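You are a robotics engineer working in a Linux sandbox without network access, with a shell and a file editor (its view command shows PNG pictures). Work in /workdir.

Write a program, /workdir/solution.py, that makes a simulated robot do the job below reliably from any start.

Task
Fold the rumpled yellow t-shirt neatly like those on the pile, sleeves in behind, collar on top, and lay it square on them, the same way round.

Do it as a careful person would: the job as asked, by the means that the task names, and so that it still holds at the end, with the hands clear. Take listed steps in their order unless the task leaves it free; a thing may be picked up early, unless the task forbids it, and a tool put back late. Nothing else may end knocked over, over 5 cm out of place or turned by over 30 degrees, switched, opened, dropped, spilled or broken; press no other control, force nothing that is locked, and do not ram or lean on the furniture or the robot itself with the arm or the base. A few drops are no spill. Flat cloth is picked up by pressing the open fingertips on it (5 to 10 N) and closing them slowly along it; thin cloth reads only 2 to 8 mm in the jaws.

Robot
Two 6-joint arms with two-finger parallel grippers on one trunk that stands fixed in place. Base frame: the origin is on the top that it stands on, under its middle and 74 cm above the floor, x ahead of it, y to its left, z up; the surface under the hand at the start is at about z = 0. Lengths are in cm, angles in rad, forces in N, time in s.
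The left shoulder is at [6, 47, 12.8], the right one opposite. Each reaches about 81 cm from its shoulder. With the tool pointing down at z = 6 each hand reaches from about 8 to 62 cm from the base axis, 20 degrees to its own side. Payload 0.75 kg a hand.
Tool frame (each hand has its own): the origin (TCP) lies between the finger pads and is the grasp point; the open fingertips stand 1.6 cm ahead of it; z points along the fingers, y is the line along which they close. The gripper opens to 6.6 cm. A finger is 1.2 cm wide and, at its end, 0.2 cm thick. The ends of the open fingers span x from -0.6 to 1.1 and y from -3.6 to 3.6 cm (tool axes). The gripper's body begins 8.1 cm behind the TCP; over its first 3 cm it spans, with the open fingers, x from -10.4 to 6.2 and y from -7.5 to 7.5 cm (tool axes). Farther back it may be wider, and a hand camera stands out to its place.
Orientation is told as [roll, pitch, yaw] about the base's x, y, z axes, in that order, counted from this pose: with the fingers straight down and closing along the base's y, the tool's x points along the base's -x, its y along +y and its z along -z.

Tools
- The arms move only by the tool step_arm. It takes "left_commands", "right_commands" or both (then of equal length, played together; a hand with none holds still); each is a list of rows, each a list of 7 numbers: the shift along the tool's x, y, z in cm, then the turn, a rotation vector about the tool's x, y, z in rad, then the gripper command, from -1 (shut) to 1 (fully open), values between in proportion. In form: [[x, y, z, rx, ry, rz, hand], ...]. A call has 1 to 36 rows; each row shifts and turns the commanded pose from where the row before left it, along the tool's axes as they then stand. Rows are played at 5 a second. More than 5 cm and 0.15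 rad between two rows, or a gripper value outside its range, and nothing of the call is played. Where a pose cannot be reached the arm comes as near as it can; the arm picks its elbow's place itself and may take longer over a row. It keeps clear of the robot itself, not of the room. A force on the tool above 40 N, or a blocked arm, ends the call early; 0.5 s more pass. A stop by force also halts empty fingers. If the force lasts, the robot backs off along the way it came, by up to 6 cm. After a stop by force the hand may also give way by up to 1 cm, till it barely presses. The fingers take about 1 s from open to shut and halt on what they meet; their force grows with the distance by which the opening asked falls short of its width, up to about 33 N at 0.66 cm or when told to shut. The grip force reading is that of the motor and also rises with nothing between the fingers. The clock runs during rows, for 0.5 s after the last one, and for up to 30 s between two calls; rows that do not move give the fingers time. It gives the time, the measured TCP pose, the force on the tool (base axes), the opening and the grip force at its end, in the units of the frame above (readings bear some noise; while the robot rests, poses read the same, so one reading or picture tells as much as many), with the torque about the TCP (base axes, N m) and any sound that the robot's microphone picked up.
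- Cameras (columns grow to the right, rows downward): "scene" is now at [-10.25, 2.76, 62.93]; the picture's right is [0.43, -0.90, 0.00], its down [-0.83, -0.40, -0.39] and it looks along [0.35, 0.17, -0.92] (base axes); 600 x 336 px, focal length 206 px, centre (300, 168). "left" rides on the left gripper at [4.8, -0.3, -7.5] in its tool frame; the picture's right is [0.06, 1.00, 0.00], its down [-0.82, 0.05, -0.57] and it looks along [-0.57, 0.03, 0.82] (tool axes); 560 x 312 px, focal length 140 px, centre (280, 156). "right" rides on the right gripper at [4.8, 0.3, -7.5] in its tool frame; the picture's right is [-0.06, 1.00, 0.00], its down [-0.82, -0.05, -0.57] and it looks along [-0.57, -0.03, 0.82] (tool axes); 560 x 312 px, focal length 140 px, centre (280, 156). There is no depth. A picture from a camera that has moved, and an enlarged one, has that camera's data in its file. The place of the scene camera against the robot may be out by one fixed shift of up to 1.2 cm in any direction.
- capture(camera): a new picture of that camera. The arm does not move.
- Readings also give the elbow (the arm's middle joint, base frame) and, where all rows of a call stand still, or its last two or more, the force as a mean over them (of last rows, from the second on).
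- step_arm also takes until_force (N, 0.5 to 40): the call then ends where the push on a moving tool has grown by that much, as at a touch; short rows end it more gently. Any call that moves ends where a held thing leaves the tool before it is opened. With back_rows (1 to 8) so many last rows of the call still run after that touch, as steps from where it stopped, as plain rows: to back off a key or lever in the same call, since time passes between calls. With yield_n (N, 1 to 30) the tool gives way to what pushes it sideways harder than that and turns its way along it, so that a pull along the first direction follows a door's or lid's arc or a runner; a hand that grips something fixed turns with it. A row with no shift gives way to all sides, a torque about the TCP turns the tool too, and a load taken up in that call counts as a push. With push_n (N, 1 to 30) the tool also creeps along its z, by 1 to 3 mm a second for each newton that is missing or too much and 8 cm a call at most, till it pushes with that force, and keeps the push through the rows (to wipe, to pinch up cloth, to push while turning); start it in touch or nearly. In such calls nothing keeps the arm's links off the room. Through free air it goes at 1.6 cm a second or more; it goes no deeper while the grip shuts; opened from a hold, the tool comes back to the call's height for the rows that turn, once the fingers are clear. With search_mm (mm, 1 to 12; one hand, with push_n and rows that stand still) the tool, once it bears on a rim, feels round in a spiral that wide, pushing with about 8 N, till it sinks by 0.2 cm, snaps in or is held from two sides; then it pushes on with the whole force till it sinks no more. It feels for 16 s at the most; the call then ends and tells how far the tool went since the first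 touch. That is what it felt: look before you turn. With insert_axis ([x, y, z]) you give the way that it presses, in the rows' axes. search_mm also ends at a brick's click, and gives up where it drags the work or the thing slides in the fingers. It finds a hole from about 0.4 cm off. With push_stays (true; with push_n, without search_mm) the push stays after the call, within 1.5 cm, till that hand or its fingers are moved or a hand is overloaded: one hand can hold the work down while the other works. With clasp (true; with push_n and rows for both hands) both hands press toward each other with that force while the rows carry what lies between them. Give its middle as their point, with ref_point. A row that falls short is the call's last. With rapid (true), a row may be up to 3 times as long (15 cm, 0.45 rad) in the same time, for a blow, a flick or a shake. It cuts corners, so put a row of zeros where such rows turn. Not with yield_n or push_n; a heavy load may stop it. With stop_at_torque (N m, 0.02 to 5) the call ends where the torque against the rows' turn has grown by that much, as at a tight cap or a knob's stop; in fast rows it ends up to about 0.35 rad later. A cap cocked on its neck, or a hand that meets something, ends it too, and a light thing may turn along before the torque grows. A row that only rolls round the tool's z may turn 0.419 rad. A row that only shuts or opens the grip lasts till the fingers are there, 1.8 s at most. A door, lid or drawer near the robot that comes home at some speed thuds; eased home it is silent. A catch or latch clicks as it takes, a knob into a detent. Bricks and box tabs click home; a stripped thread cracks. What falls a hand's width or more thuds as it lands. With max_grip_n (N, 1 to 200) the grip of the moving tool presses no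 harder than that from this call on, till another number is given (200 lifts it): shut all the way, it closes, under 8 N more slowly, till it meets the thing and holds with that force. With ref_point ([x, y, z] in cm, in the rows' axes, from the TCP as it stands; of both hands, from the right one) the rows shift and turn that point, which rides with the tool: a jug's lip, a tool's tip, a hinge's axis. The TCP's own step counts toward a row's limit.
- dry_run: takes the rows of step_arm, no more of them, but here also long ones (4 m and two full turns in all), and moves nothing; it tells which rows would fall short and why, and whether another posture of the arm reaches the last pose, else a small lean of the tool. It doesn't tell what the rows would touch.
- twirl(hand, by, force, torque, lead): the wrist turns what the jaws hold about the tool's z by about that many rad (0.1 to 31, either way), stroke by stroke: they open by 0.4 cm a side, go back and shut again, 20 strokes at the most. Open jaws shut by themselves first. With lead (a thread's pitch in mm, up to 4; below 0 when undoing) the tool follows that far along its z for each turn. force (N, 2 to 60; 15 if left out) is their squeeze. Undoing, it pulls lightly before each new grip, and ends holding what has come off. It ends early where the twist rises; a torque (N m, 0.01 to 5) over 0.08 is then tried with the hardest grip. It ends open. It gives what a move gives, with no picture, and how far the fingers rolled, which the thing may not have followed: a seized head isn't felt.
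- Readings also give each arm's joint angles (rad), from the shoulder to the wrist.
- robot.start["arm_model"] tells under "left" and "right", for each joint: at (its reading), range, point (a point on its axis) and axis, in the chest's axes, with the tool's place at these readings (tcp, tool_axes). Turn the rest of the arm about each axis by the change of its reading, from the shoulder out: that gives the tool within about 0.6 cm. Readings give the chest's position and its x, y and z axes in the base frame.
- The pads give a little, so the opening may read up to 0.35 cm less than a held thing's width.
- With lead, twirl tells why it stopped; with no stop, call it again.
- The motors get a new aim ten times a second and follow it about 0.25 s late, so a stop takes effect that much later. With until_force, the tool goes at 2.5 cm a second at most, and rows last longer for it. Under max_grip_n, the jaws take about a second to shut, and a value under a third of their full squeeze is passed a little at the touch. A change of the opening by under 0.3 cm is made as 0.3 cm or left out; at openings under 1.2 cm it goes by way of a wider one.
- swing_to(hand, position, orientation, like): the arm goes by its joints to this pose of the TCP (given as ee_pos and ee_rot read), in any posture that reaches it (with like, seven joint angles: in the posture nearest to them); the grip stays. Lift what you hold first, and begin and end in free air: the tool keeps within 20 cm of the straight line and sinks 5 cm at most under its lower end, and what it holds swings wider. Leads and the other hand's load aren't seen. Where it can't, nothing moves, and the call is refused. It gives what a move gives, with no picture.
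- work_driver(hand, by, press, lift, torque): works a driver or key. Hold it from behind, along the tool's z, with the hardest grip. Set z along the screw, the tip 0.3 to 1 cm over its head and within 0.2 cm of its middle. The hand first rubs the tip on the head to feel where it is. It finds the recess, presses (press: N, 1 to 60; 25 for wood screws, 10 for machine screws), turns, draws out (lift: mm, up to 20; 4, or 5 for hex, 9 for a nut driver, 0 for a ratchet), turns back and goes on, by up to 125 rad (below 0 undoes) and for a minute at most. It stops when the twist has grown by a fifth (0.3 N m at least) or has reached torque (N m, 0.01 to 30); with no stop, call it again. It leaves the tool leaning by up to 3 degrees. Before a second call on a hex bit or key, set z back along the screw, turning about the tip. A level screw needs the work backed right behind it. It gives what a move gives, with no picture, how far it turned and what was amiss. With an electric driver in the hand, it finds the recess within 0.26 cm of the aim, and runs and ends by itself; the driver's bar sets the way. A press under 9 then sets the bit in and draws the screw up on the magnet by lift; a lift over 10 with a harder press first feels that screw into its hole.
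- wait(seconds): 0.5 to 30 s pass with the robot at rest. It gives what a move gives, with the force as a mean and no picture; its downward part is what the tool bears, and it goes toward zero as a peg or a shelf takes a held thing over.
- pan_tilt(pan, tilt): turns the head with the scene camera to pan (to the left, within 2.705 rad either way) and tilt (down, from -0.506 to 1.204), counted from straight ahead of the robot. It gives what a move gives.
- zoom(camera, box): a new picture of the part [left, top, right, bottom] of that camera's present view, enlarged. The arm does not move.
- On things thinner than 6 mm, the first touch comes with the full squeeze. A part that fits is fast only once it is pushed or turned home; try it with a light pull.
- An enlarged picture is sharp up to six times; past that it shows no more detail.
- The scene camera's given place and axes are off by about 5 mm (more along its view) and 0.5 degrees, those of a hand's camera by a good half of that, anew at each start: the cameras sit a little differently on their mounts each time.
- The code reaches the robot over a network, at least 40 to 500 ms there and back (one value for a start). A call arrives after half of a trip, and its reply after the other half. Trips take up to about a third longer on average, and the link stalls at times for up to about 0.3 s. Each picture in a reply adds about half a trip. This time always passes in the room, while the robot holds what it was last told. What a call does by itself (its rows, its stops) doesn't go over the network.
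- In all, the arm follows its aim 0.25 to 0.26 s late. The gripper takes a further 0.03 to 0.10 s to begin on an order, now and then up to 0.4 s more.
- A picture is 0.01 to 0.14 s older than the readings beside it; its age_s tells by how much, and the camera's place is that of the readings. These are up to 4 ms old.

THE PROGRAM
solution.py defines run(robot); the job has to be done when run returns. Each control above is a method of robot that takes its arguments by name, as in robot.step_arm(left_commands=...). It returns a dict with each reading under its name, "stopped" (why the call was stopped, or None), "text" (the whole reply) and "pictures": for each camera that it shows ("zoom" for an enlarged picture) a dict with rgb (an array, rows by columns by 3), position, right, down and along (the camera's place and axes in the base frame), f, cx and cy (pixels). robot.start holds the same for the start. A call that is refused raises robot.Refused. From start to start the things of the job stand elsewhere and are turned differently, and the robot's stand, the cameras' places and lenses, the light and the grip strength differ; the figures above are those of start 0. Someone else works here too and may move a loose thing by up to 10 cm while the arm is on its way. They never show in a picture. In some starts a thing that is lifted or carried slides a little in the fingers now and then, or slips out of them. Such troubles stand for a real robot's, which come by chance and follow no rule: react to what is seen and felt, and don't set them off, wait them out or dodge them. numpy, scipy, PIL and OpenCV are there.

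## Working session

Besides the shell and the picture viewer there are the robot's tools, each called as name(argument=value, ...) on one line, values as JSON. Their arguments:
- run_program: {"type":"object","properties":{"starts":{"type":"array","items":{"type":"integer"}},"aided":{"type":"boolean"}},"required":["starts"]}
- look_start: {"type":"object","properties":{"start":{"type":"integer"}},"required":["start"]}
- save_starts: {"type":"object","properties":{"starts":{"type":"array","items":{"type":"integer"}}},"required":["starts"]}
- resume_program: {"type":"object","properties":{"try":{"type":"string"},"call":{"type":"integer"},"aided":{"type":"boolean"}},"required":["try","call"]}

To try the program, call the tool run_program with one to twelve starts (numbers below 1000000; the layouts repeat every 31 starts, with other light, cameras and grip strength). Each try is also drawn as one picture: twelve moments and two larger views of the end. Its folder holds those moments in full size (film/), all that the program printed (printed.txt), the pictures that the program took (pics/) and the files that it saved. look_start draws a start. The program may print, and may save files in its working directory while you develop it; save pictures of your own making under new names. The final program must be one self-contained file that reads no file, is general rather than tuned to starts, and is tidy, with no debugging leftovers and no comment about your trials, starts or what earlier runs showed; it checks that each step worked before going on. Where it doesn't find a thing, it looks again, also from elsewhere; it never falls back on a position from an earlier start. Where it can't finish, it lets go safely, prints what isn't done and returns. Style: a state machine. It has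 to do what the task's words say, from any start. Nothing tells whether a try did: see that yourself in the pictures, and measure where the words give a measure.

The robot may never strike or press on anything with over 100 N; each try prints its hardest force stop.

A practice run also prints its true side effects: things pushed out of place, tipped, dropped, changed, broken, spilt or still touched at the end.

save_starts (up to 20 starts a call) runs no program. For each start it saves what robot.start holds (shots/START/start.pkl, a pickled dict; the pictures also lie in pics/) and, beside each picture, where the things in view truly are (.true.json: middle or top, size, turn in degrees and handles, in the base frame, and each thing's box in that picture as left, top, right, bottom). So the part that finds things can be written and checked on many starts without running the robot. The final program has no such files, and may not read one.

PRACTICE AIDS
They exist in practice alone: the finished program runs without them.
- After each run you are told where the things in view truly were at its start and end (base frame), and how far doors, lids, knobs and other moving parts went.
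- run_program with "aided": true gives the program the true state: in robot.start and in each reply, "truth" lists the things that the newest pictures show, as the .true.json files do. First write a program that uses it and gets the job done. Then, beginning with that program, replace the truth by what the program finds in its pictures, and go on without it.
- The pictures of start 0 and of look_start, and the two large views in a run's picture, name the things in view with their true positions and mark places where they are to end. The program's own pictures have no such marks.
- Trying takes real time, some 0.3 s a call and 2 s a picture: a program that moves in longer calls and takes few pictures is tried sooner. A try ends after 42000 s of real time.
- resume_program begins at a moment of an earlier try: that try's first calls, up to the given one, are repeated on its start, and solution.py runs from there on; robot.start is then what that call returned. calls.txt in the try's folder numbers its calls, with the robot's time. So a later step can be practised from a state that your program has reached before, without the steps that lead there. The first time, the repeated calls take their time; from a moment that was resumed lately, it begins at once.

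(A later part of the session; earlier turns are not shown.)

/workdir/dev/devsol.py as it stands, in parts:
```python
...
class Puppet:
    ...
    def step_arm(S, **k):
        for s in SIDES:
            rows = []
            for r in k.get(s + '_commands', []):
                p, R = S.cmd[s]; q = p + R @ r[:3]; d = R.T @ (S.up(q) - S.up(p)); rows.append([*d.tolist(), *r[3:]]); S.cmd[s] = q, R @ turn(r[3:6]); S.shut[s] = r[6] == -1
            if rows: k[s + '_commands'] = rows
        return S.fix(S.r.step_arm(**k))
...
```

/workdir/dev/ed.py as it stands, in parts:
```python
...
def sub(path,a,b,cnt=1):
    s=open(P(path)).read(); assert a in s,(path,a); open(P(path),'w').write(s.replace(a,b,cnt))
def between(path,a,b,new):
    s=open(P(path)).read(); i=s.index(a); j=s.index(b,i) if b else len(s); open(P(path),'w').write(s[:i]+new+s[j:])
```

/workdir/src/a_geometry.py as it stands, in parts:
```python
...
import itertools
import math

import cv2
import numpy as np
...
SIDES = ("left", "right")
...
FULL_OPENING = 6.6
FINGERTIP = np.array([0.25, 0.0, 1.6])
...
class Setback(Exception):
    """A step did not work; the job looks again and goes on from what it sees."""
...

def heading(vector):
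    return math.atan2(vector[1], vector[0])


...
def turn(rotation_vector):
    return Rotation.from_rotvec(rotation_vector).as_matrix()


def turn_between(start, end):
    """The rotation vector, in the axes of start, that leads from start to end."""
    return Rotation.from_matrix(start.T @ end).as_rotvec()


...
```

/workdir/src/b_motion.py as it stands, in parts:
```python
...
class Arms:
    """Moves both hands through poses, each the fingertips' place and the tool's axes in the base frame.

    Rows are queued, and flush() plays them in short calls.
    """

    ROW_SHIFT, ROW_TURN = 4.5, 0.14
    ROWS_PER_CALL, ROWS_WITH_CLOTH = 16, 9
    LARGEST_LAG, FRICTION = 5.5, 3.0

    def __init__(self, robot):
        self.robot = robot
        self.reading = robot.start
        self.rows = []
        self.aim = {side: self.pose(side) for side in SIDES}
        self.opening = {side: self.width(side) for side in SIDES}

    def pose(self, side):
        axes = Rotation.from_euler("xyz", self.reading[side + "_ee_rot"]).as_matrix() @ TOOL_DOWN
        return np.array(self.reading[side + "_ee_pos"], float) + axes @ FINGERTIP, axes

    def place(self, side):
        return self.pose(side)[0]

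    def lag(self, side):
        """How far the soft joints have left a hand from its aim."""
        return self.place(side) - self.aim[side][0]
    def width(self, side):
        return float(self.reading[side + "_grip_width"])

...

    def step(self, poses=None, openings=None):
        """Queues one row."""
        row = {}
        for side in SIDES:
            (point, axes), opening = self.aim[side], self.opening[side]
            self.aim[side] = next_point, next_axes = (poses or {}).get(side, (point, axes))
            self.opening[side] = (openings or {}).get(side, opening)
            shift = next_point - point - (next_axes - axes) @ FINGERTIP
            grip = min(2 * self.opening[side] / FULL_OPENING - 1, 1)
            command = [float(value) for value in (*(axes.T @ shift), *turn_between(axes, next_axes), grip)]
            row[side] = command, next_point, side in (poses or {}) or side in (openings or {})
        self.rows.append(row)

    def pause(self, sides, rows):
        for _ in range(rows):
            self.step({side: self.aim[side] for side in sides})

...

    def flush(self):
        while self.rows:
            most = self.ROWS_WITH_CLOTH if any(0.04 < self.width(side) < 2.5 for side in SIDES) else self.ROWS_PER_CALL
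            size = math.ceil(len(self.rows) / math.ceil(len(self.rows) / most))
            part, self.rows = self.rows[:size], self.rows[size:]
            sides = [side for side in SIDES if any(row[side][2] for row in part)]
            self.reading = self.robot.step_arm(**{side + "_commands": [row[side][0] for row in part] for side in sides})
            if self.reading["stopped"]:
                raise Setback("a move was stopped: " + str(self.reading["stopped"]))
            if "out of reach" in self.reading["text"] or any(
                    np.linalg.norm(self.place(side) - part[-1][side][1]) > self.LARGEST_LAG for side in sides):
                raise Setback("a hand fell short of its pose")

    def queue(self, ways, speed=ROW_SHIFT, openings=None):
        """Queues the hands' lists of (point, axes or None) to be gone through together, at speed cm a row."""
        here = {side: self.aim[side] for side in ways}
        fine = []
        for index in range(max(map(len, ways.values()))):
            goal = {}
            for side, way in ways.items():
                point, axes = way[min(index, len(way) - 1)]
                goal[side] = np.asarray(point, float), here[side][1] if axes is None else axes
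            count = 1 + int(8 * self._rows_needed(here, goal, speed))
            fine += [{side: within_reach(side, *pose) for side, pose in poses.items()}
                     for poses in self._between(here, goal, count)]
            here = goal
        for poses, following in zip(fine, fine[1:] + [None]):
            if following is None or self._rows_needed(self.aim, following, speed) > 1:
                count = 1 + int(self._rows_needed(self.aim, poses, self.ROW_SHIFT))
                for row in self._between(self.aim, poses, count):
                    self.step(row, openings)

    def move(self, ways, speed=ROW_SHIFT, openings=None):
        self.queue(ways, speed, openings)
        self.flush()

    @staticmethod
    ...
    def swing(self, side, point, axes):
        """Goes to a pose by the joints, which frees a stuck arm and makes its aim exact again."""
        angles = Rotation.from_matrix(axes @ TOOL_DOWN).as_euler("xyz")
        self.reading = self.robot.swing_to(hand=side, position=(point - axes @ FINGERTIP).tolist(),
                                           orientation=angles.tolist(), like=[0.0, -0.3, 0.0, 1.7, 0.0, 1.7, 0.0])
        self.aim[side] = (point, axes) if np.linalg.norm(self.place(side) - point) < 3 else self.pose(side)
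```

```bash
cd /workdir; cat dev/fake.py dev/allfake.sh dev/brief.py dev/sheet.py dev/ed.py; cut -c1-250 runs/027_start46/log.txt | head -90
```

```text
# kinematic stand-in robot for smoke tests: replays given pictures
import sys,pickle,numpy as np,cv2,json,glob; sys.path.insert(0,'/workdir/dev')
from sol import *
def scene(s):
    f=glob.glob(f'/workdir/runs/006_start{s}/D.pkl')
    if f: return pickle.load(open(f[0],'rb'))['scene']
    f=sorted(glob.glob(sorted(glob.glob(f'/workdir/runs/01[2-9]_start{s}'))[-1]+'/pics/*_scene.png')); f=[x for x in f if int(x.split('/')[-1][:3])>=9][0]
    d=json.load(open(f[:-4]+'.json')); d['rgb']=cv2.imread(f)[...,::-1].copy(); return d
class Fake:
    class Refused(Exception): pass
    def __init__(S,s):
        S.start=pickle.load(open((glob.glob(f'/workdir/shots/{s}/start.pkl')+['/workdir/shots/25/start.pkl'])[0],'rb')); S.P=scene(s); S.R={k:v for k,v in S.start.items() if k not in('pictures','text')}; S.t=0
    def out(S,**k): return {**S.R,'time':S.t,'stopped':None,'text':'time',**k}
    def pan_tilt(S,pan,tilt): return S.out()
    def wait(S,seconds): return S.out()
    def swing_to(S,hand,position,orientation,like=None): S.R[hand+'_ee_pos']=position; S.R[hand+'_ee_rot']=orientation; return S.out()
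    def capture(S,camera): return S.out(pictures={camera:dict(S.P)})
    def zoom(S,camera,box):
        p=dict(S.P); k=min(600/(box[2]-box[0]),336/(box[3]-box[1])); c=np.array([box[0]+box[2],box[1]+box[3]])/2; t=np.array([300,168])-k*c
        p['rgb']=cv2.warpAffine(p['rgb'],np.array([[k,0,t[0]],[0,k,t[1]]]),(600,336)); p['f']*=k; p['cx']=p['cx']*k+t[0]; p['cy']=p['cy']*k+t[1]
        return S.out(pictures={'zoom':p})
    def step_arm(S,**k):
        for s in SIDES:
            rows=k.get(s+'_commands')
            if not rows: continue
            assert len(rows)<=36
            p=np.array(S.R[s+'_ee_pos'],float); R=Rotation.from_euler('xyz',S.R[s+'_ee_rot']).as_matrix()@TOOL_DOWN
            for r in rows:
                assert np.linalg.norm(r[:3])<=5 and np.linalg.norm(r[3:6])<=.15 and -1<=r[6]<=1,r
                p=p+R@r[:3]; R=R@turn(r[3:6]); sp=arm_posture(s,p+R@FINGERTIP,R)[0]; assert sp<59.8,(s,p,sp)
            S.R[s+'_ee_pos']=p.tolist(); S.R[s+'_ee_rot']=Rotation.from_matrix(R@TOOL_DOWN).as_euler('xyz').tolist(); S.R[s+'_grip_width']=max(.3,(rows[-1][6]+1)*3.3); n=len(rows)
        S.t+=n*.2+.7; return S.out()
if __name__=='__main__':
    import devsol as D,os,time
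    for s in sys.argv[1].split(','):
        os.makedirs(f'/workdir/runs/fake_start{s}',exist_ok=True); os.chdir(f'/workdir/runs/fake_start{s}'); os.system('rm -f d*.png')
        V={**D.BASE,'verbose':0,**eval(sys.argv[2] if len(sys.argv)>2 else '{}')}; p=D.Puppet(Fake(int(s)),False,V); j=D.Dev(p,V,p); print('=====',s); j.run()
#!/bin/bash
# usage: allfake.sh starts
cd /workdir; echo $1 | tr ',' '\n' | xargs -P2 -I{} sh -c 'python dev/fake.py {} "dict(TIME_LIMIT=400,verbose=2,MOST_SETBACKS=0)" > /tmp/fake_{}.txt 2>&1'
python - $1 <<'PY'
import sys,re
for s in sys.argv[1].split(','):
    o=s.rjust(2)+' '; st=''
    for l in open(f'/tmp/fake_{s}.txt'):
        m=re.match(r'\[\d+\] \S+ ([A-Z_]+)$',l.strip())
        if m: st=m[1]; o+='' if st in('CALIBRATE','CHECK_PILE') else '|'+{'SHAKE_OUT':'sh','LAY_BY_SHOULDERS':'ls','LAY_BY_HEM':'lh','FOLD_FIRST_SIDE':'f1','FOLD_SECOND_SIDE':'f2','FOLD_IN_HALF':'half','SHIFT_PACKET':'shift','LAY_ON_PILE':'pile'}.get(st,st)+' '
        m=re.match(r'\s+plan \[(.*?)\] (\S+) (?:droop \S+ )?(\[.*?\]) \{',l)
        if m: o+='%.0f+%.0f '%(min(map(float,m[1].split(','))),float(m[2]))+(re.sub(r'\.0|[ \[\]\']','',m[3])+' ' if st in('FOLD_FIRST_SIDE','LAY_BY_SHOULDERS') else '')
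        if 'no plan' in l: o+='NOPLAN'+l.split('plan')[1].strip()[:60]+' '
        if 'Error' in l: o+=l.strip()[:80]
    print(o[:300])
PY
import sys,re
run=sys.argv[1]
for s in sys.argv[2].split(','):
    print('==',s)
    for l in open(f'/workdir/runs/{run}_start{s}/log.txt'):
        l=l.rstrip()
        m=re.match(r'\[(\d+)\] (\d+)s/\d+ look area (\d+) print (\d+)(.*)',l)
        if m:
            t=m[5]; t=re.sub(r' hems \[([\d.]*).*?\]',r' h\1',t); t=re.sub(r'folded |side|hem|print | +(?=[-\d])(?<=\[ )',' ',t); t=re.sub(r' +',' ',t).replace('collar','c').replace('r 0.','r.').replace('s -0.','s-.').replace('s 0.','s.')
            if int(m[3])>600 or 'len' in t: print(f' [{m[1]}] {m[2]}s A{m[3]} P{m[4]}{t}',end='')
        elif re.match(r'\[\d+\] \S+ [A-Z_]+$',l): print(' >',l.split()[-1]) if l.split()[-1] not in('CALIBRATE','CHECK_PILE') else 0
        elif re.search('TEXT|SETBACK|no plan|Error|CRASH|SLOW|^[a-z_]+: |FINISHED|packet',l): print('   ',l.strip()[:200])
import sys,glob,cv2,numpy as np,re
sys.path.insert(0,'/workdir/dev')
from mont import mont
# sheet.py run starts(comma) regex cols width
run,starts,pat,cols,w=sys.argv[1],sys.argv[2].split(','),sys.argv[3],int(sys.argv[4]),int(sys.argv[5])
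ims=[];lab=[]
for s in starts:
    for f in sorted(glob.glob(f'/workdir/runs/{run}_start{s}/d[0-9]*.png')):
        n=f.split('/')[-1][1:-4]
        if re.search(pat,n): im=cv2.imread(f); ims.append(cv2.resize(im,(w,w),interpolation=cv2.INTER_AREA)); lab.append(f'{s}:{n}')
cv2.imwrite('/workdir/view/a.png',mont(ims,cols,None,lab)); print(len(ims))
import os
P=lambda p: os.path.join('/workdir',p)
def sub(path,a,b,cnt=1):
    s=open(P(path)).read(); assert a in s,(path,a); open(P(path),'w').write(s.replace(a,b,cnt))
def between(path,a,b,new):
    s=open(P(path)).read(); i=s.index(a); j=s.index(b,i) if b else len(s); open(P(path),'w').write(s[:i]+new+s[j:])
{'DROOP': 1.05}
[0] 0s/0 CALIBRATE
   cal [-0.8503, -0.2611, 0.1431, 0.0006, 0.0054, -0.0049]
   pile [ 13.4 -22.6] 2 strips {'1l': (5.0, [37.0, 12.0], 38), '1r': (10.1, [33.0, -6.0], -68), '-1l': (7.6, [31.0, 17.0], 38), '-1r': (10.7, [39.0, 2.0], -38)}
[12] 12s/38 look area 365 print 0 collar 0.36 hems [53.0]
[12] 12s/38 SHAKE_OUT
   plan [8.5, 13.9] 0.3 ['left', ([34.0, 17.0], 38)] {'l': [(-48, 10), (-48, 72), (-48, 12)]} 0.1s
     press l r=50 tilt=10 z3.1 F3>z0.4 F9>z0.4 F9 e[-0.4 -0.2] W0.67 10s
     carry [17] 26s/334 l [ 7.  -3.2 52.4] lag[-0.4  0.2 -1.1] w0.33 q[ 1.5 -0.   1.   0.   0.9  0.7]
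     carry [20] 32s/532 l [51.1 29.8  6.7] lag[ 0.1 -0.3  0.7] w0.33 q[ 0.3  0.4  1.5  0.2  1.1 -0.6]
   plan [8.3, 19.9] 0.5 [([37.0, 6.0], 158)] {'l': [(-48, 12), (-10, 48), (-10, 12)], 'r': [(50, 15), (88, 24), (88, 12)]} 0.3s
     press r r=59 tilt=15 z3.5 F3>z0.3 F8>z0.3 F11 e[0.7 0.1] W0.37 8s
     carry [29] 47s/1083 l [59.4 20.6 32.1] lag[-0.2  0.3 -0.4] w0.33 q[0.4 0.3 1.  0.1 1.  0.2] | r [ 42.3 -20.7  32.4] lag[-0.5 -0.1 -0.1] w0.18 q[ 0.6  0.1  1.2  0.1  1.5 -1. ]
     carry [31] 51s/1236 l [26.7 33.8  1.8] lag[ 0.3 -0.2  0.3] w0.33 q[ 0.6 -0.2  2.6 -0.2  0.6  0.6] | r [ 9.9 -6.7  2.1] lag[0.3 0.1 0.6] w0.18 q[ 1.5  0.2  2.   0.   0.7 -0.1]
[35] 56s/1325 look area 984 print 18 collar 0.11 hems [11.5, 20.7]
[35] 56s/1326 LAY_BY_SHOULDERS
   plan [133.2, 8.7] 1.2 [([37.0, 12.0], 0)] {'r': [(83, 45), (57, 48), (57, 36)], 'l': [(-39, 10), (-65, 24), (-65, 12)]} 0.2s
     press r r=68 tilt=45 z3.4 F3>z1.1 F11>z1.1 F12 e[-0.1  0.5] W0.44 8s
     press l r=31 tilt=10 z3.2 F3>z0.4 F13>z0.4 F7 e[-0.3 -0.1] W0.37 8s
     carry [41] 70s/1584 r [ 7.2 -0.2 42. ] lag[-0.4  0.1 -0.5] w0.18 q[ 1.7 -0.   1.1 -0.4  1.3  0.7] | l [ 7.7 24.4 42.2] lag[ 0.1  0.1 -0.3] w0.30 q[ 1.8 -0.4  1.3 -0.4  2.   0.5]
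     carry [44] 76s/1754 r [52.9 -0.   1.3] lag[-0.7  0.3  0.1] w0.18 q[ 0.8  0.8  1.1  0.1  0.6 -0.3] | l [53.1 24.1  1.3] lag[-0.5 -0.2  0.1] w0.30 q[ 0.4  0.6  1.4  0.1  1.  -0.8]
[49] 84s/1944 look area 1376 print 59 collar 0.37 hems [1.2, 22.2] | folded () len 41.8 top 1.9 hem(r 0.24 s 0.03) side-1(17.2..15.3 r 0.13 b 0.2) side1(13.7..16.0 r 0.08 b 0.2) print [  0.5 -12.8] wr 7
       truth  neck (-0.6 0.1 0.2) own (-11.9 -40.1 1.2) (14.9 -40.7 0.3) (21.7 -10.9 0.6) (-12.4 -13.4 2.2) top 2.8 open 0.88 corners (-14.3 -4.1 1.1) (-14.6 -41.4 1.4) (15.6 -40.5 1.1) (17.8 -6.2 0.5)
[49] 84s/1945 FOLD_FIRST_SIDE
   plan [5.7, 11.9, 9.1, 112.3] 2.2 [1, ([37.0, 12.0], 38)] {'l': [(-11, 35), (28, 12), (28, 12)], 'r': [(-1, 0), (38, 84), (38, 12)]} 0.2s
     press l r=65 tilt=35 z3.1 F4>z0.2 F7>z0.1 F11 e[-0.2 -0.5] W0.44 9s
     press r r=53 tilt=0 z3.6 F3>z0.4 F12>z0.4 F10 e[ 0.1 -0.1] W0.41 9s
     carry [55] 100s/2228 l [31.8 48.7 35.4] lag[ 0.2 -0.1 -0.1] w0.30 q[-0.1 -0.4  1.5  0.1  1.8  0.4] | r [ 2.5 26.5 34.7] lag[ 0.6 -0.  -0.8] w0.37 q[ 1.6  0.6  0.8 -0.3  0.3  1.2]
     carry [57] 104s/2338 l [53.3 20.6  4.5] lag[-0.2  0.4  0. ] w0.30 q[ 0.6  0.6  1.2 -0.1  1.2  1.1] | r [23.7 -2.   3.9] lag[-0.1  0.1 -0.6] w0.37 q[ 1.2  0.4  1.6 -0.1  0.9  0.6]
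     carry [58] 106s/2386 l [56.7 16.4  0.9] lag[-0.1  0.5 -0. ] w0.30 q[ 0.6  0.8  1.  -0.1  1.2  1.1] | r [26.7 -6.   1.3] lag[-0.2  0.1 -0.4] w0.37 q[ 1.1  0.4  1.8 -0.1  0.8  0.5]
     laid [58] 106s/2386 l err[ 0.1  0.2 -0.1] w0.30 | r err[-0.1  0.1  0.3] w0.37
[63] 112s/2477 look area 1170 print 62 | folded (1,) len 42.5 top 2.2 hem(r 0.10 s 0.02) side-1(17.9..14.8 r 0.04 b 0.1) side1(9.3..10.1 r 0.20 b 0.4) print [  0.2 -12.6] wr 0
       truth  neck (-0.3 -0.1 0.2) own (-12.9 -41.3 0.4) (2.8 -38.9 0.8) (-4.1 -7.6 0.8) (-23.5 -8.6 1.0) top 2.7 open 0.76 corners (9.1 -0.5 1.1) (-23.5 -8.6 1.0) (-14.6 -42.1 0.8) (8.8 -41.6 0.6)
[63] 112s/2477 FOLD_SECOND_SIDE
   plan [0.0, 170.4] 0.6 [] {'l': [(36, 0), (29, 36), (36, 12)], 'r': [(36, 0), (29, 0), (36, 0)]} 0.2s
     press l r=44 tilt=0 z3.3 F3>z0.3 F10>z0.3 F8 e[-0.2 -0.2] W0.33 8s
     press r r=54 tilt=0 z3.8 F3>z0.4 F14>z0.4 F12 e[0.1 0.2] W0.44 8s
     carry [69] 125s/2698 l [57.4 15.4 14.5] lag[ 0.1 -0.1 -1.2] w0.33 q[ 0.6  0.5  1.2 -0.3  0.9  1.3] | r [24.  -4.1 11. ] lag[ 0.2  0.2 -0.6] w0.37 q[ 1.2  0.4  1.3 -0.   1.4  0.7]
     carry [70] 127s/2767 l [49.6 25.6  3.5] lag[-0.1 -0.3 -0.9] w0.33 q[ 0.5  0.5  1.5 -0.2  1.1  1.2] | r [18.7  2.8  3.5] lag[ 0.4 -0.4  0.1] w0.37 q[ 1.3  0.6  1.2 -0.   1.3  0.7]
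     carry [71] 128s/2801 l [46.9 29.4  1.4] lag[-0.1 -0.4 -0.5] w0.33 q[ 0.5  0.4  1.7 -0.2  0.9  1.2] | r [16.7  6.   1.1] lag[ 0.7 -0.2  0.2] w0.37 q[ 1.4  0.8  1.1 -0.   1.3  0.7]
     laid [71] 128s/2801 l err[-0.  -0.2  0.4] w0.33 | r err[0.3 0.1 0.1] w0.37
[76] 135s/2870 look area 795 print 58 | folded (1, -1) len 42.1 top 2.7 hem(r 0.18 s 0.00) side-1(9.4..10.3 r 0.31 b 0.6) side1(8.2..9.2 r 0.28 b 0.5) print [  0.  -11.5] wr 0
       truth  neck (-0.8 0.3 0.2) own (-6.9 -41.0 0.2) (2.1 -38.2 0.7) (-6.0 -7.6 0.4) (2.3 -6.9 0.5) top 2.6 open 0.53 corners (7.5 0.3 1.8) (-9.5 0.2 1.2) (-11.0 -40.4 1.3) (7.3 -40.6 0.2)
[76] 135s/2870 FOLD_IN_HALF
   plan [0.0] 3.8 [] {'l': [(-54, 30), (-54, 36), (-54, 36)], 'r': [(116, 45), (96, 60), (96, 36)]} 0.2s
     press l r=39 tilt=30 z3.5 F3>z0.9 F16>z0.9 F8 e[ 0.  -0.4] W0.67 10s
     press r r=62 tilt=45 z3.7 F4>z1.5 F14>z1.5 F10 e[-0.2  0.3] W0.37 10s
     carry [81] 147s/3282 l [40.5 24.5 12.4] lag[-0.4  0.2 -0.1] w0.22 q[ 0.3 -0.   2.   0.7  0.8 -1. ] | r [49.4 11.9 12.2] lag[-0.6 -0.  -0.3] w0.33 q[ 0.8  0.8  0.9  0.7  0.5 -1.3]
     carry [83] 151s/3503 l [17.6  7.3  9. ] lag[0.5 0.4 0. ] w0.22 q[ 1.3 -0.1  2.2 -0.2  0.4  0.5] | r [26.2 -5.7  9.3] lag[ 0.1 -0.3  0.3] w0.33 q[ 1.   0.2  1.7  0.4  1.  -0.9]
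     carry [84] 153s/3576 l [12.9  4.   1.3] lag[ 0.8  0.7 -0.2] w0.22 q[ 1.5  0.2  2.2 -0.9  0.2  1.4] | r [21.6 -8.4  1.8] lag[-0.1  0.   0.6] w0.30 q[ 0.9  0.5  1.6  0.6  1.4 -1. ]
     laid [84] 153s/3576 l err[ 0.2  0.3 -0.2] w0.22 | r err[-0.2  0.3  0.3] w0.30
   packet None stay 6.4 {'left': (1.9, array([-3. ,  2.4])), 'right': (2.7, array([9. , 7.2]))}
[89] 160s/3653 look area 455 print 62 collar 0.34 hems [31.6] | folded (1, -1) len 22.7 top 1.8 hem(r 0.26 s -0.01) side-1(10.5..13.6 r 0.87 b 1.7) side1(8.5..11.4 r 0.10 b 0.2) print [  0.  -11.7] wr 1
       truth  neck (-0.3 0.6 0.2) own (-8.6 -8.4 0.1) (0.9 -10.4 1.0) (-5.5 -7.0 1.2) (2.7 -7.1 0.5) top 3.7 open 0.32 corners (8.0 -0.1 1.1) (-9.2 1.0 0.9) (-9.5 -21.9 0.9) (9.3 -21.1 0.4)
[89] 160s/3653 SHAKE_OUT
   plan [8.5, 13.9] 0.5 ['left', ([34.0, 17.0], 38)] {'l': [(-12, 5), (-42, 72), (-42, 12)]} 0.1s
     press l r=54 tilt=5 z3.3 F3>z0.4 F12>z0.3 F8 e[-0.1 -0.2] W0.37 8s
     carry [95] 173s/3857 l [ 7.1 -3.2 52.4] lag[-0.3  0.1 -1.1] w0.33 q[ 1.5 -0.   1.   0.   0.9  0.8]
     carry [98] 179s/3967 l [51.1 29.8  6.7] lag[ 0.  -0.4  0.7] w0.33 q[ 0.3  0.4  1.6  0.1  1.  -0.5]
   plan [8.3, 19.9] 0.4 [([37.0, 6.0], 158)] {'l': [(-42, 12), (-8, 48), (-8, 12)], 'r': [(35, 5), (69, 24), (69, 12)]} 0.3s
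     press r r=55 tilt=5 z3.6 F3>z0.3 F13>z0.4 F10 e[ 0.5 -0.2] W0.48 9s
     carry [106] 192s/4262 l [59.7 21.  32.2] lag[-0.4 -0.4 -0.3] w0.33 q[0.4 0.3 1.  0.1 1.  0.2] | r [ 41.7 -21.8  32.3] lag[-0.5 -0.1 -0.2] w0.41 q[ 0.5  0.1  1.1  0.3  1.6 -0.7]
     carry [108] 196s/4356 l [26.9 35.2  1.6] lag[-0.   0.   0.1] w0.33 q[ 0.6 -0.3  2.6 -0.1  0.6  0.5] | r [ 9.4 -8.1  1.6] lag[ 0.3 -0.1  0.1] w0.41 q[1.4 0.4 1.8 0.2 1.1 0.1]
[112] 202s/4401 look area 868 print 18 collar 0.39 hems [2.5, 22.1]
[112] 202s/4402 LAY_BY_HEM
   plan [8.0, 8.7] 3.5 [([31.0, 4.0], 142)] {'l': [(1, 10), (-18, 24), (-18, 36)], 'r': [(1, 10), (42, 60), (42, 12)]} 0.6s
     press l r=55 tilt=10 z3.1 F2>z-0.0 F8>z-0.0 F10 e[0.2 0.2] W0.59 9s
     press r r=42 tilt=10 z3.7 F3>z0.4 F13>z0.3 F10 e[ 0.2 -0.1] W0.33 9s
     carry [118] 216s/4567 l [19.  30.7 42.6] lag[-0.2 -0.1  0.1] w0.22 q[ 1.3 -0.4  1.3 -0.4  2.1  0.7] | r [ 3.2  8.9 42.1] lag[ 0.3 -0.6 -0.4] w0.26 q[ 1.6  0.1  1.  -0.1  0.9  0.9]
     carry [121] 222s/4654 l [55.1  2.8  0.9] lag[-0.5  0.1 -0.3] w0.22 q[ 0.8  0.8  1.1 -0.2  0.7  0.6] | r [ 39.3 -18.    1.9] lag[-0.1  0.6  0.7] w0.26 q[ 0.7  0.3  1.9  0.1  0.8 -0.1]
[126] 230s/4744 look area 1342 print 56 collar 0.08 hems [0.9, 26.3] | folded () len 41.8 top 1.3 hem(r 0.26 s 0.03) side-1(16.6..14.9 r 0.08 b 0.1) side1(16.0..15.0 r 0.05 b 0.1) print [  0.3 -14.1] wr 14
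       truth  neck (0.5 -0.6 0.2) own (-15.1 -42.5 0.2) (12.5 -41.3 1.1) (14.2 -10.0 0.1) (-15.1 -12.5 0.1) top 3.4 open 0.88 corners (14.0 -41.1 1.3) (18.2 -5.5 0.5) (-17.2 -6.2 0.9) (-15.1 -42.5 0.2)
[126] 230s/4744 GIVE_UP
Not done: the shirt does not lie neatly folded on the pile.
FINISHED [126] 230s/4744 setbacks 0
```

```bash
cd /workdir; cat > solution.py <<'EOF'
import numpy as np, re
def run(robot):
    def show(tag, o):
        extra=[l for l in o.get('text','').split('\n') if not re.match(r'(time|left_|right_|chest|head)',l)]
        print(tag, o['time'], o['right_ee_pos'], o['right_ee_rot'], o['right_joint angles'], o.get('stopped'), extra)
    show('start', robot.start)
    go=lambda rows: robot.step_arm(right_commands=rows)
    show('up', go([[0,0,-3,0,0,0,1]]*3))
    for sign in (-1,):
        show('turn8', go([[0,0,0,0,sign*0.12,0,1]]*8+[[0,2,0,0,0,0,1]]*2))
        show('still', go([[0,0,0,0,0,0,1]]*2))
        show('back3', go([[0,0,0,0,-sign*0.12,0,1]]*3))
    show('a', go([[0,0,0,0,-0.12,0,1]]*2+[[0,0,0,0,-0.14,0,1]]*2+[[0,0,0,0,0.14,0,1]]*2+[[0,0,0,0,0.12,0,1]]*2))
    show('b', go([[0,0,0,0,0.12,0,1]]*3))
EOF
```

```text
(no output)
```

run_program(starts=[0], aided=true)

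```text
start 0: the program ran to its end; ended at 9 s after 6 calls; force stops 0; side effects: none; picture: runs/028_start0/film.png
truly, at the start (base frame, cm): yellow t-shirt middle [21.8, 18.7, 2.6], its own corners (two of the hem, then the upper outer ends) [[23.5, 18.0, 0.1], [20.5, 23.9, 0.1], [18.6, 27.7, 0.5], [27.9, 11.0, 0.1]], the middle of its top edge [22.5, 30.2, 0.1], 24% lying open; water bottle middle [53.0, -75.0, 10.7], turned -78.0 degrees; folded yellow t-shirt middle [23.4, -9.1, 5.2], turned -91.0 degrees; folded yellow t-shirt middle [24.1, -8.6, 3.1], turned -89.0 degrees
truly, at the end (base frame, cm): yellow t-shirt middle [21.8, 18.7, 2.6], its own corners (two of the hem, then the upper outer ends) [[23.5, 18.0, 0.1], [20.5, 23.9, 0.1], [18.6, 27.7, 0.5], [27.9, 11.0, 0.1]], the middle of its top edge [22.5, 30.2, 0.1], 24% lying open; water bottle middle [53.0, -75.0, 10.7], turned -78.0 degrees; folded yellow t-shirt middle [23.4, -9.1, 5.2], turned -91.0 degrees
start 0.0 [39.49, -46.95, 20.2] [-0.002, 0.019, -0.002] [0.002, -0.065, 0.0, 1.733, -0.002, 1.492, 0.003] None []
up 1.2 [39.22, -46.9, 28.88] [-0.002, 0.021, -0.002] [0.003, -0.058, 0.0, 1.436, -0.002, 1.785, 0.003] None ["right joints allow a turn about the tool's z of: [2.967, -2.967]"]
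turn8 3.9 [39.64, -43.08, 29.59] [-0.005, -0.955, -0.002] [0.229, -0.606, 0.0, 2.168, -0.316, 0.663, 0.387] None ["right joints allow a turn about the tool's z of: [2.618, -3.316]"]
still 4.9 [39.64, -43.15, 29.59] [-0.013, -0.956, 0.001] [0.23, -0.606, 0.0, 2.168, -0.325, 0.663, 0.391] None ["right joints allow a turn about the tool's z of: [2.618, -3.316]"]
back3 6.1 [39.4, -42.88, 28.95] [-0.003, -0.585, 0.005] [0.182, -0.429, 0.0, 1.897, -0.112, 1.1, 0.197] None ["right joints allow a turn about the tool's z of: [2.793, -3.142]"]
a 8.2 [39.3, -42.78, 28.84] [-0.004, -0.581, 0.007] [0.187, -0.429, 0.0, 1.901, -0.115, 1.101, 0.202] None ["right joints allow a turn about the tool's z of: [2.793, -3.142]"]
b 9.4 [39.35, -42.78, 29.01] [-0.004, -0.22, 0.005] [0.147, -0.202, 0.0, 1.602, -0.035, 1.525, 0.14] None ["right joints allow a turn about the tool's z of: [2.793, -3.142]"]
```

```bash
cd /workdir; cat > solution.py <<'EOF'
import numpy as np, re
def run(robot):
    def show(tag, o):
        extra=[l for l in o.get('text','').split('\n') if not re.match(r'(time|left_|right_|chest|head|right joints)',l)]
        print(tag, o['time'], o['right_ee_pos'], o['right_ee_rot'], o['right_joint angles'][5], o.get('stopped'), extra)
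    go=lambda rows: robot.step_arm(right_commands=rows)
    show('up', go([[0,0,-3,0,0,0,1]]*3))
    show('turn8', go([[0,0,0,0,0.1,0,1]]*7+[[0,2,0,0,0,0,1]]*2))
    show('still', go([[0,0,0,0,0,0,1]]*2))
    show('back3', go([[0,0,0,0,-0.1,0,1]]*3))
    show('a', go([[0,0,0,0,0.1,0,1]]*4+[[0,0,0,0,-0.1,0,1]]*4))
    show('b', go([[0,0,0,0,-0.1,0,1]]*3))
EOF
```

```text
(no output)
```

run_program(starts=[0], aided=true)

```text
start 0: the program ran to its end; ended at 8 s after 6 calls; force stops 0; side effects: none; picture: runs/029_start0/film.png
truly, at the start (base frame, cm): yellow t-shirt middle [21.8, 18.7, 2.6], its own corners (two of the hem, then the upper outer ends) [[23.5, 18.0, 0.1], [20.5, 23.9, 0.1], [18.6, 27.7, 0.5], [27.9, 11.0, 0.1]], the middle of its top edge [22.5, 30.2, 0.1], 24% lying open; water bottle middle [53.0, -75.0, 10.7], turned -78.0 degrees; folded yellow t-shirt middle [23.4, -9.1, 5.2], turned -91.0 degrees; folded yellow t-shirt middle [24.1, -8.6, 3.1], turned -89.0 degrees
truly, at the end (base frame, cm): yellow t-shirt middle [21.8, 18.7, 2.6], its own corners (two of the hem, then the upper outer ends) [[23.5, 18.0, 0.1], [20.5, 23.9, 0.1], [18.6, 27.7, 0.5], [27.9, 11.0, 0.1]], the middle of its top edge [22.5, 30.2, 0.1], 24% lying open; lid middle [53.0, -75.0, 21.0], turned -78.0 degrees; water bottle middle [53.0, -75.0, 10.7], turned -78.0 degrees
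up 1.4 [39.23, -46.9, 28.93] [-0.002, 0.023, -0.002] 1.789 None []
turn8 2.9 [39.65, -46.93, 28.93] [0.0, 0.389, -0.002] 2.176 None ['right hand out of reach, approached as far as the arm can: row 5 (row 5: joint 5 at its end (1 is at the shoulder); short by 0.1 cm and 0.105 rad)']
still 3.9 [39.66, -46.93, 28.94] [0.0, 0.388, -0.002] 2.176 None []
back3 5.1 [39.89, -46.95, 28.94] [-0.003, 0.112, -0.002] 1.89 None []
a 6.5 [39.65, -46.99, 28.79] [-0.004, 0.393, -0.003] 2.176 None ['right hand out of reach, approached as far as the arm can: row 4 (row 4: joint 5 at its end (1 is at the shoulder); short by 0.2 cm and 0.087 rad)']
b 7.8 [39.79, -46.95, 28.73] [-0.003, 0.108, -0.002] 1.878 None []
```

```bash
cd /workdir
python - <<'EOF'
import sys; sys.path.insert(0,'dev')
from ed import *
sub('src/a_geometry.py','import math\n','import math\nimport re\n')
between('src/b_motion.py','    ROW_SHIFT, ROW_TURN','    def pose(','''    ROW_SHIFT, ROW_TURN = 4.5, 0.14
    ROWS_PER_CALL, ROWS_WITH_CLOTH = 16, 9
    LARGEST_LAG, LARGEST_MISTURN, FRICTION = 5.5, 0.6, 3.0

    def __init__(self, robot):
        self.robot = robot
        self.reading = robot.start
        self.rows = []
        self.aim = {side: self.pose(side) for side in SIDES}
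        self.told = dict(self.aim)
        self.opening = {side: self.width(side) for side in SIDES}

''')
sub('src/b_motion.py','''        self.aim = {side: self.pose(side) for side in SIDES}
        self.opening = {side: 0.0 if''','''        self.aim = {side: self.pose(side) for side in SIDES}
        self.told = dict(self.aim)
        self.opening = {side: 0.0 if''')
between('src/b_motion.py','    def step(','    def pause(','''    def step(self, poses=None, openings=None):
        """Queues one row: the hands' aims, their openings and which of them move."""
        poses, openings = poses or {}, openings or {}
        self.aim, self.opening = {**self.aim, **poses}, {**self.opening, **openings}
        self.rows.append((self.aim, self.opening, {*poses, *openings}))

''')
between('src/b_motion.py','    def flush(','    def queue(','''    def flush(self):
        while self.rows:
            most = self.ROWS_WITH_CLOTH if any(0.04 < self.width(side) < 2.5 for side in SIDES) else self.ROWS_PER_CALL
            size = math.ceil(len(self.rows) / math.ceil(len(self.rows) / most))
            self.rows = self.rows[self._play(self.rows[:size]):]

    def _play(self, rows):
        """Plays rows in one call and tells how many it got through; one that a hand cannot quite reach is the last."""
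        sides = [side for side in SIDES if any(side in moving for _, _, moving in rows)]
        commands = {side: self._commands(side, rows) for side in sides}
        self.reading = self.robot.step_arm(**{side + "_commands": commands[side][0] for side in sides})
        if self.reading["stopped"]:
            raise Setback("a move was stopped: " + str(self.reading["stopped"]))
        short = dict(re.findall(r"(left|right) hand out of reach\\D*(\\d+)", self.reading["text"]))
        played = min([len(rows), *(max(int(row), 1) for row in short.values())])
        for side in sides:
            self.told[side] = self.pose(side) if side in short else commands[side][1][played - 1]
            point, axes = rows[played - 1][0][side]
            if (np.linalg.norm(self.place(side) - point) > self.LARGEST_LAG
                    or np.linalg.norm(turn_between(self.told[side][1], axes)) > self.LARGEST_MISTURN):
                raise Setback("a hand fell short of its pose")
        return played

    def _commands(self, side, rows):
        """A hand's commands for some rows, each cut to what the robot accepts, and the poses that they lead to."""
        (point, axes), commands, poses = self.told[side], [], []
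        for aim, opening, _ in rows:
            twist = shortened(turn_between(axes, aim[side][1]), 0.148)
            swept = (turn(twist) - np.eye(3)) @ FINGERTIP
            shift = shortened(axes.T @ (aim[side][0] - point) - swept, 4.9)
            point, axes = point + axes @ (shift + swept), axes @ turn(twist)
            commands.append([*shift.tolist(), *twist.tolist(), float(min(2 * opening[side] / FULL_OPENING - 1, 1))])
            poses.append((point, axes))
        return commands, poses

''')
sub('src/b_motion.py','''        self.aim[side] = (point, axes) if np.linalg.norm(self.place(side) - point) < 3 else self.pose(side)''','''        self.told[side] = (point, axes) if np.linalg.norm(self.place(side) - point) < 3 else self.pose(side)
        self.aim = {**self.aim, side: self.told[side]}''')
sub('src/a_geometry.py','def heading(','''def shortened(vector, length):
    return vector * min(1.0, length / (np.linalg.norm(vector) + 1e-9))


def heading(''')
EOF
grep -n "self.rows\|arms.rows\|\.aim\[.*\] = " src/*.py dev/layer.py; grep -h -o "stopped in row.*" runs/*/log.txt | sort | uniq -c | sort -rn | head; cat /tmp/pin.py | head -40
```

```text
src/b_motion.py:18:        self.rows = []
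src/b_motion.py:46:        self.rows = []
src/b_motion.py:56:        self.rows.append((self.aim, self.opening, {*poses, *openings}))
src/b_motion.py:72:        while self.rows:
src/b_motion.py:74:            size = math.ceil(len(self.rows) / math.ceil(len(self.rows) / most))
src/b_motion.py:75:            self.rows = self.rows[self._play(self.rows[:size]):]
      2 stopped in row 8 (left hand): the held thing left the tool; the commanded pose is now the measured one
      2 stopped in row 7 (right hand): the held thing left the tool; the commanded pose is now the measured one
      2 stopped in row 6 (left hand): the force on the tool passed its limit at 40 N (the readings are from after the stop); the commanded pose is now the measured one
      2 stopped in row 5 (left hand): the force on the tool passed its limit at 41 N (the readings are from after the stop); the commanded pose is now the measured one
      2 stopped in row 5 (left hand): the force on the tool passed its limit at 40 N (the readings are from after the stop); the commanded pose is now the measured one
      2 stopped in row 4 (right hand): the held thing left the tool; the commanded pose is now the measured one
      2 stopped in row 1 (right hand): the force on the tool passed its limit at 46 N (the readings are from after the stop) (hand on the other arm); the commanded pose is now the measured one
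import sys,re,glob
for d in sorted(glob.glob('runs/02[67]_start*')):
    L=open(d+'/log.txt').read().split('\n'); o=[]
    for i,l in enumerate(L):
        if re.search(r'FOLD_(FIRST|SECOND)_SIDE$',l):
            s='F' if 'FIRST' in l else 'S'; ws=[]
            for m in L[i+1:i+22]:
                if 'press' in m: ws.append(m.split()[1]+':'+'/'.join(re.findall(r'W0(\S+?)(?:>| |$)',m))+' F'+re.findall(r'F(-?\d+)',m)[-1])
                if 'laid' in m: ws.append('laid '+'/'.join(re.findall(r' w0(\S+)',m)))
                if 'look area' in m:
                    t=re.search(r'hem\(r (\S+).*side-1\((.*?) r (\S+).*side1\((.*?) r (\S+)',m); ws.append('r%s,%s,%s'%(t[1],t[3],t[5]) if t else '?'); break
            o.append(s+' '+' '.join(ws))
    if o: print(d[5:],' | '.join(o))
```

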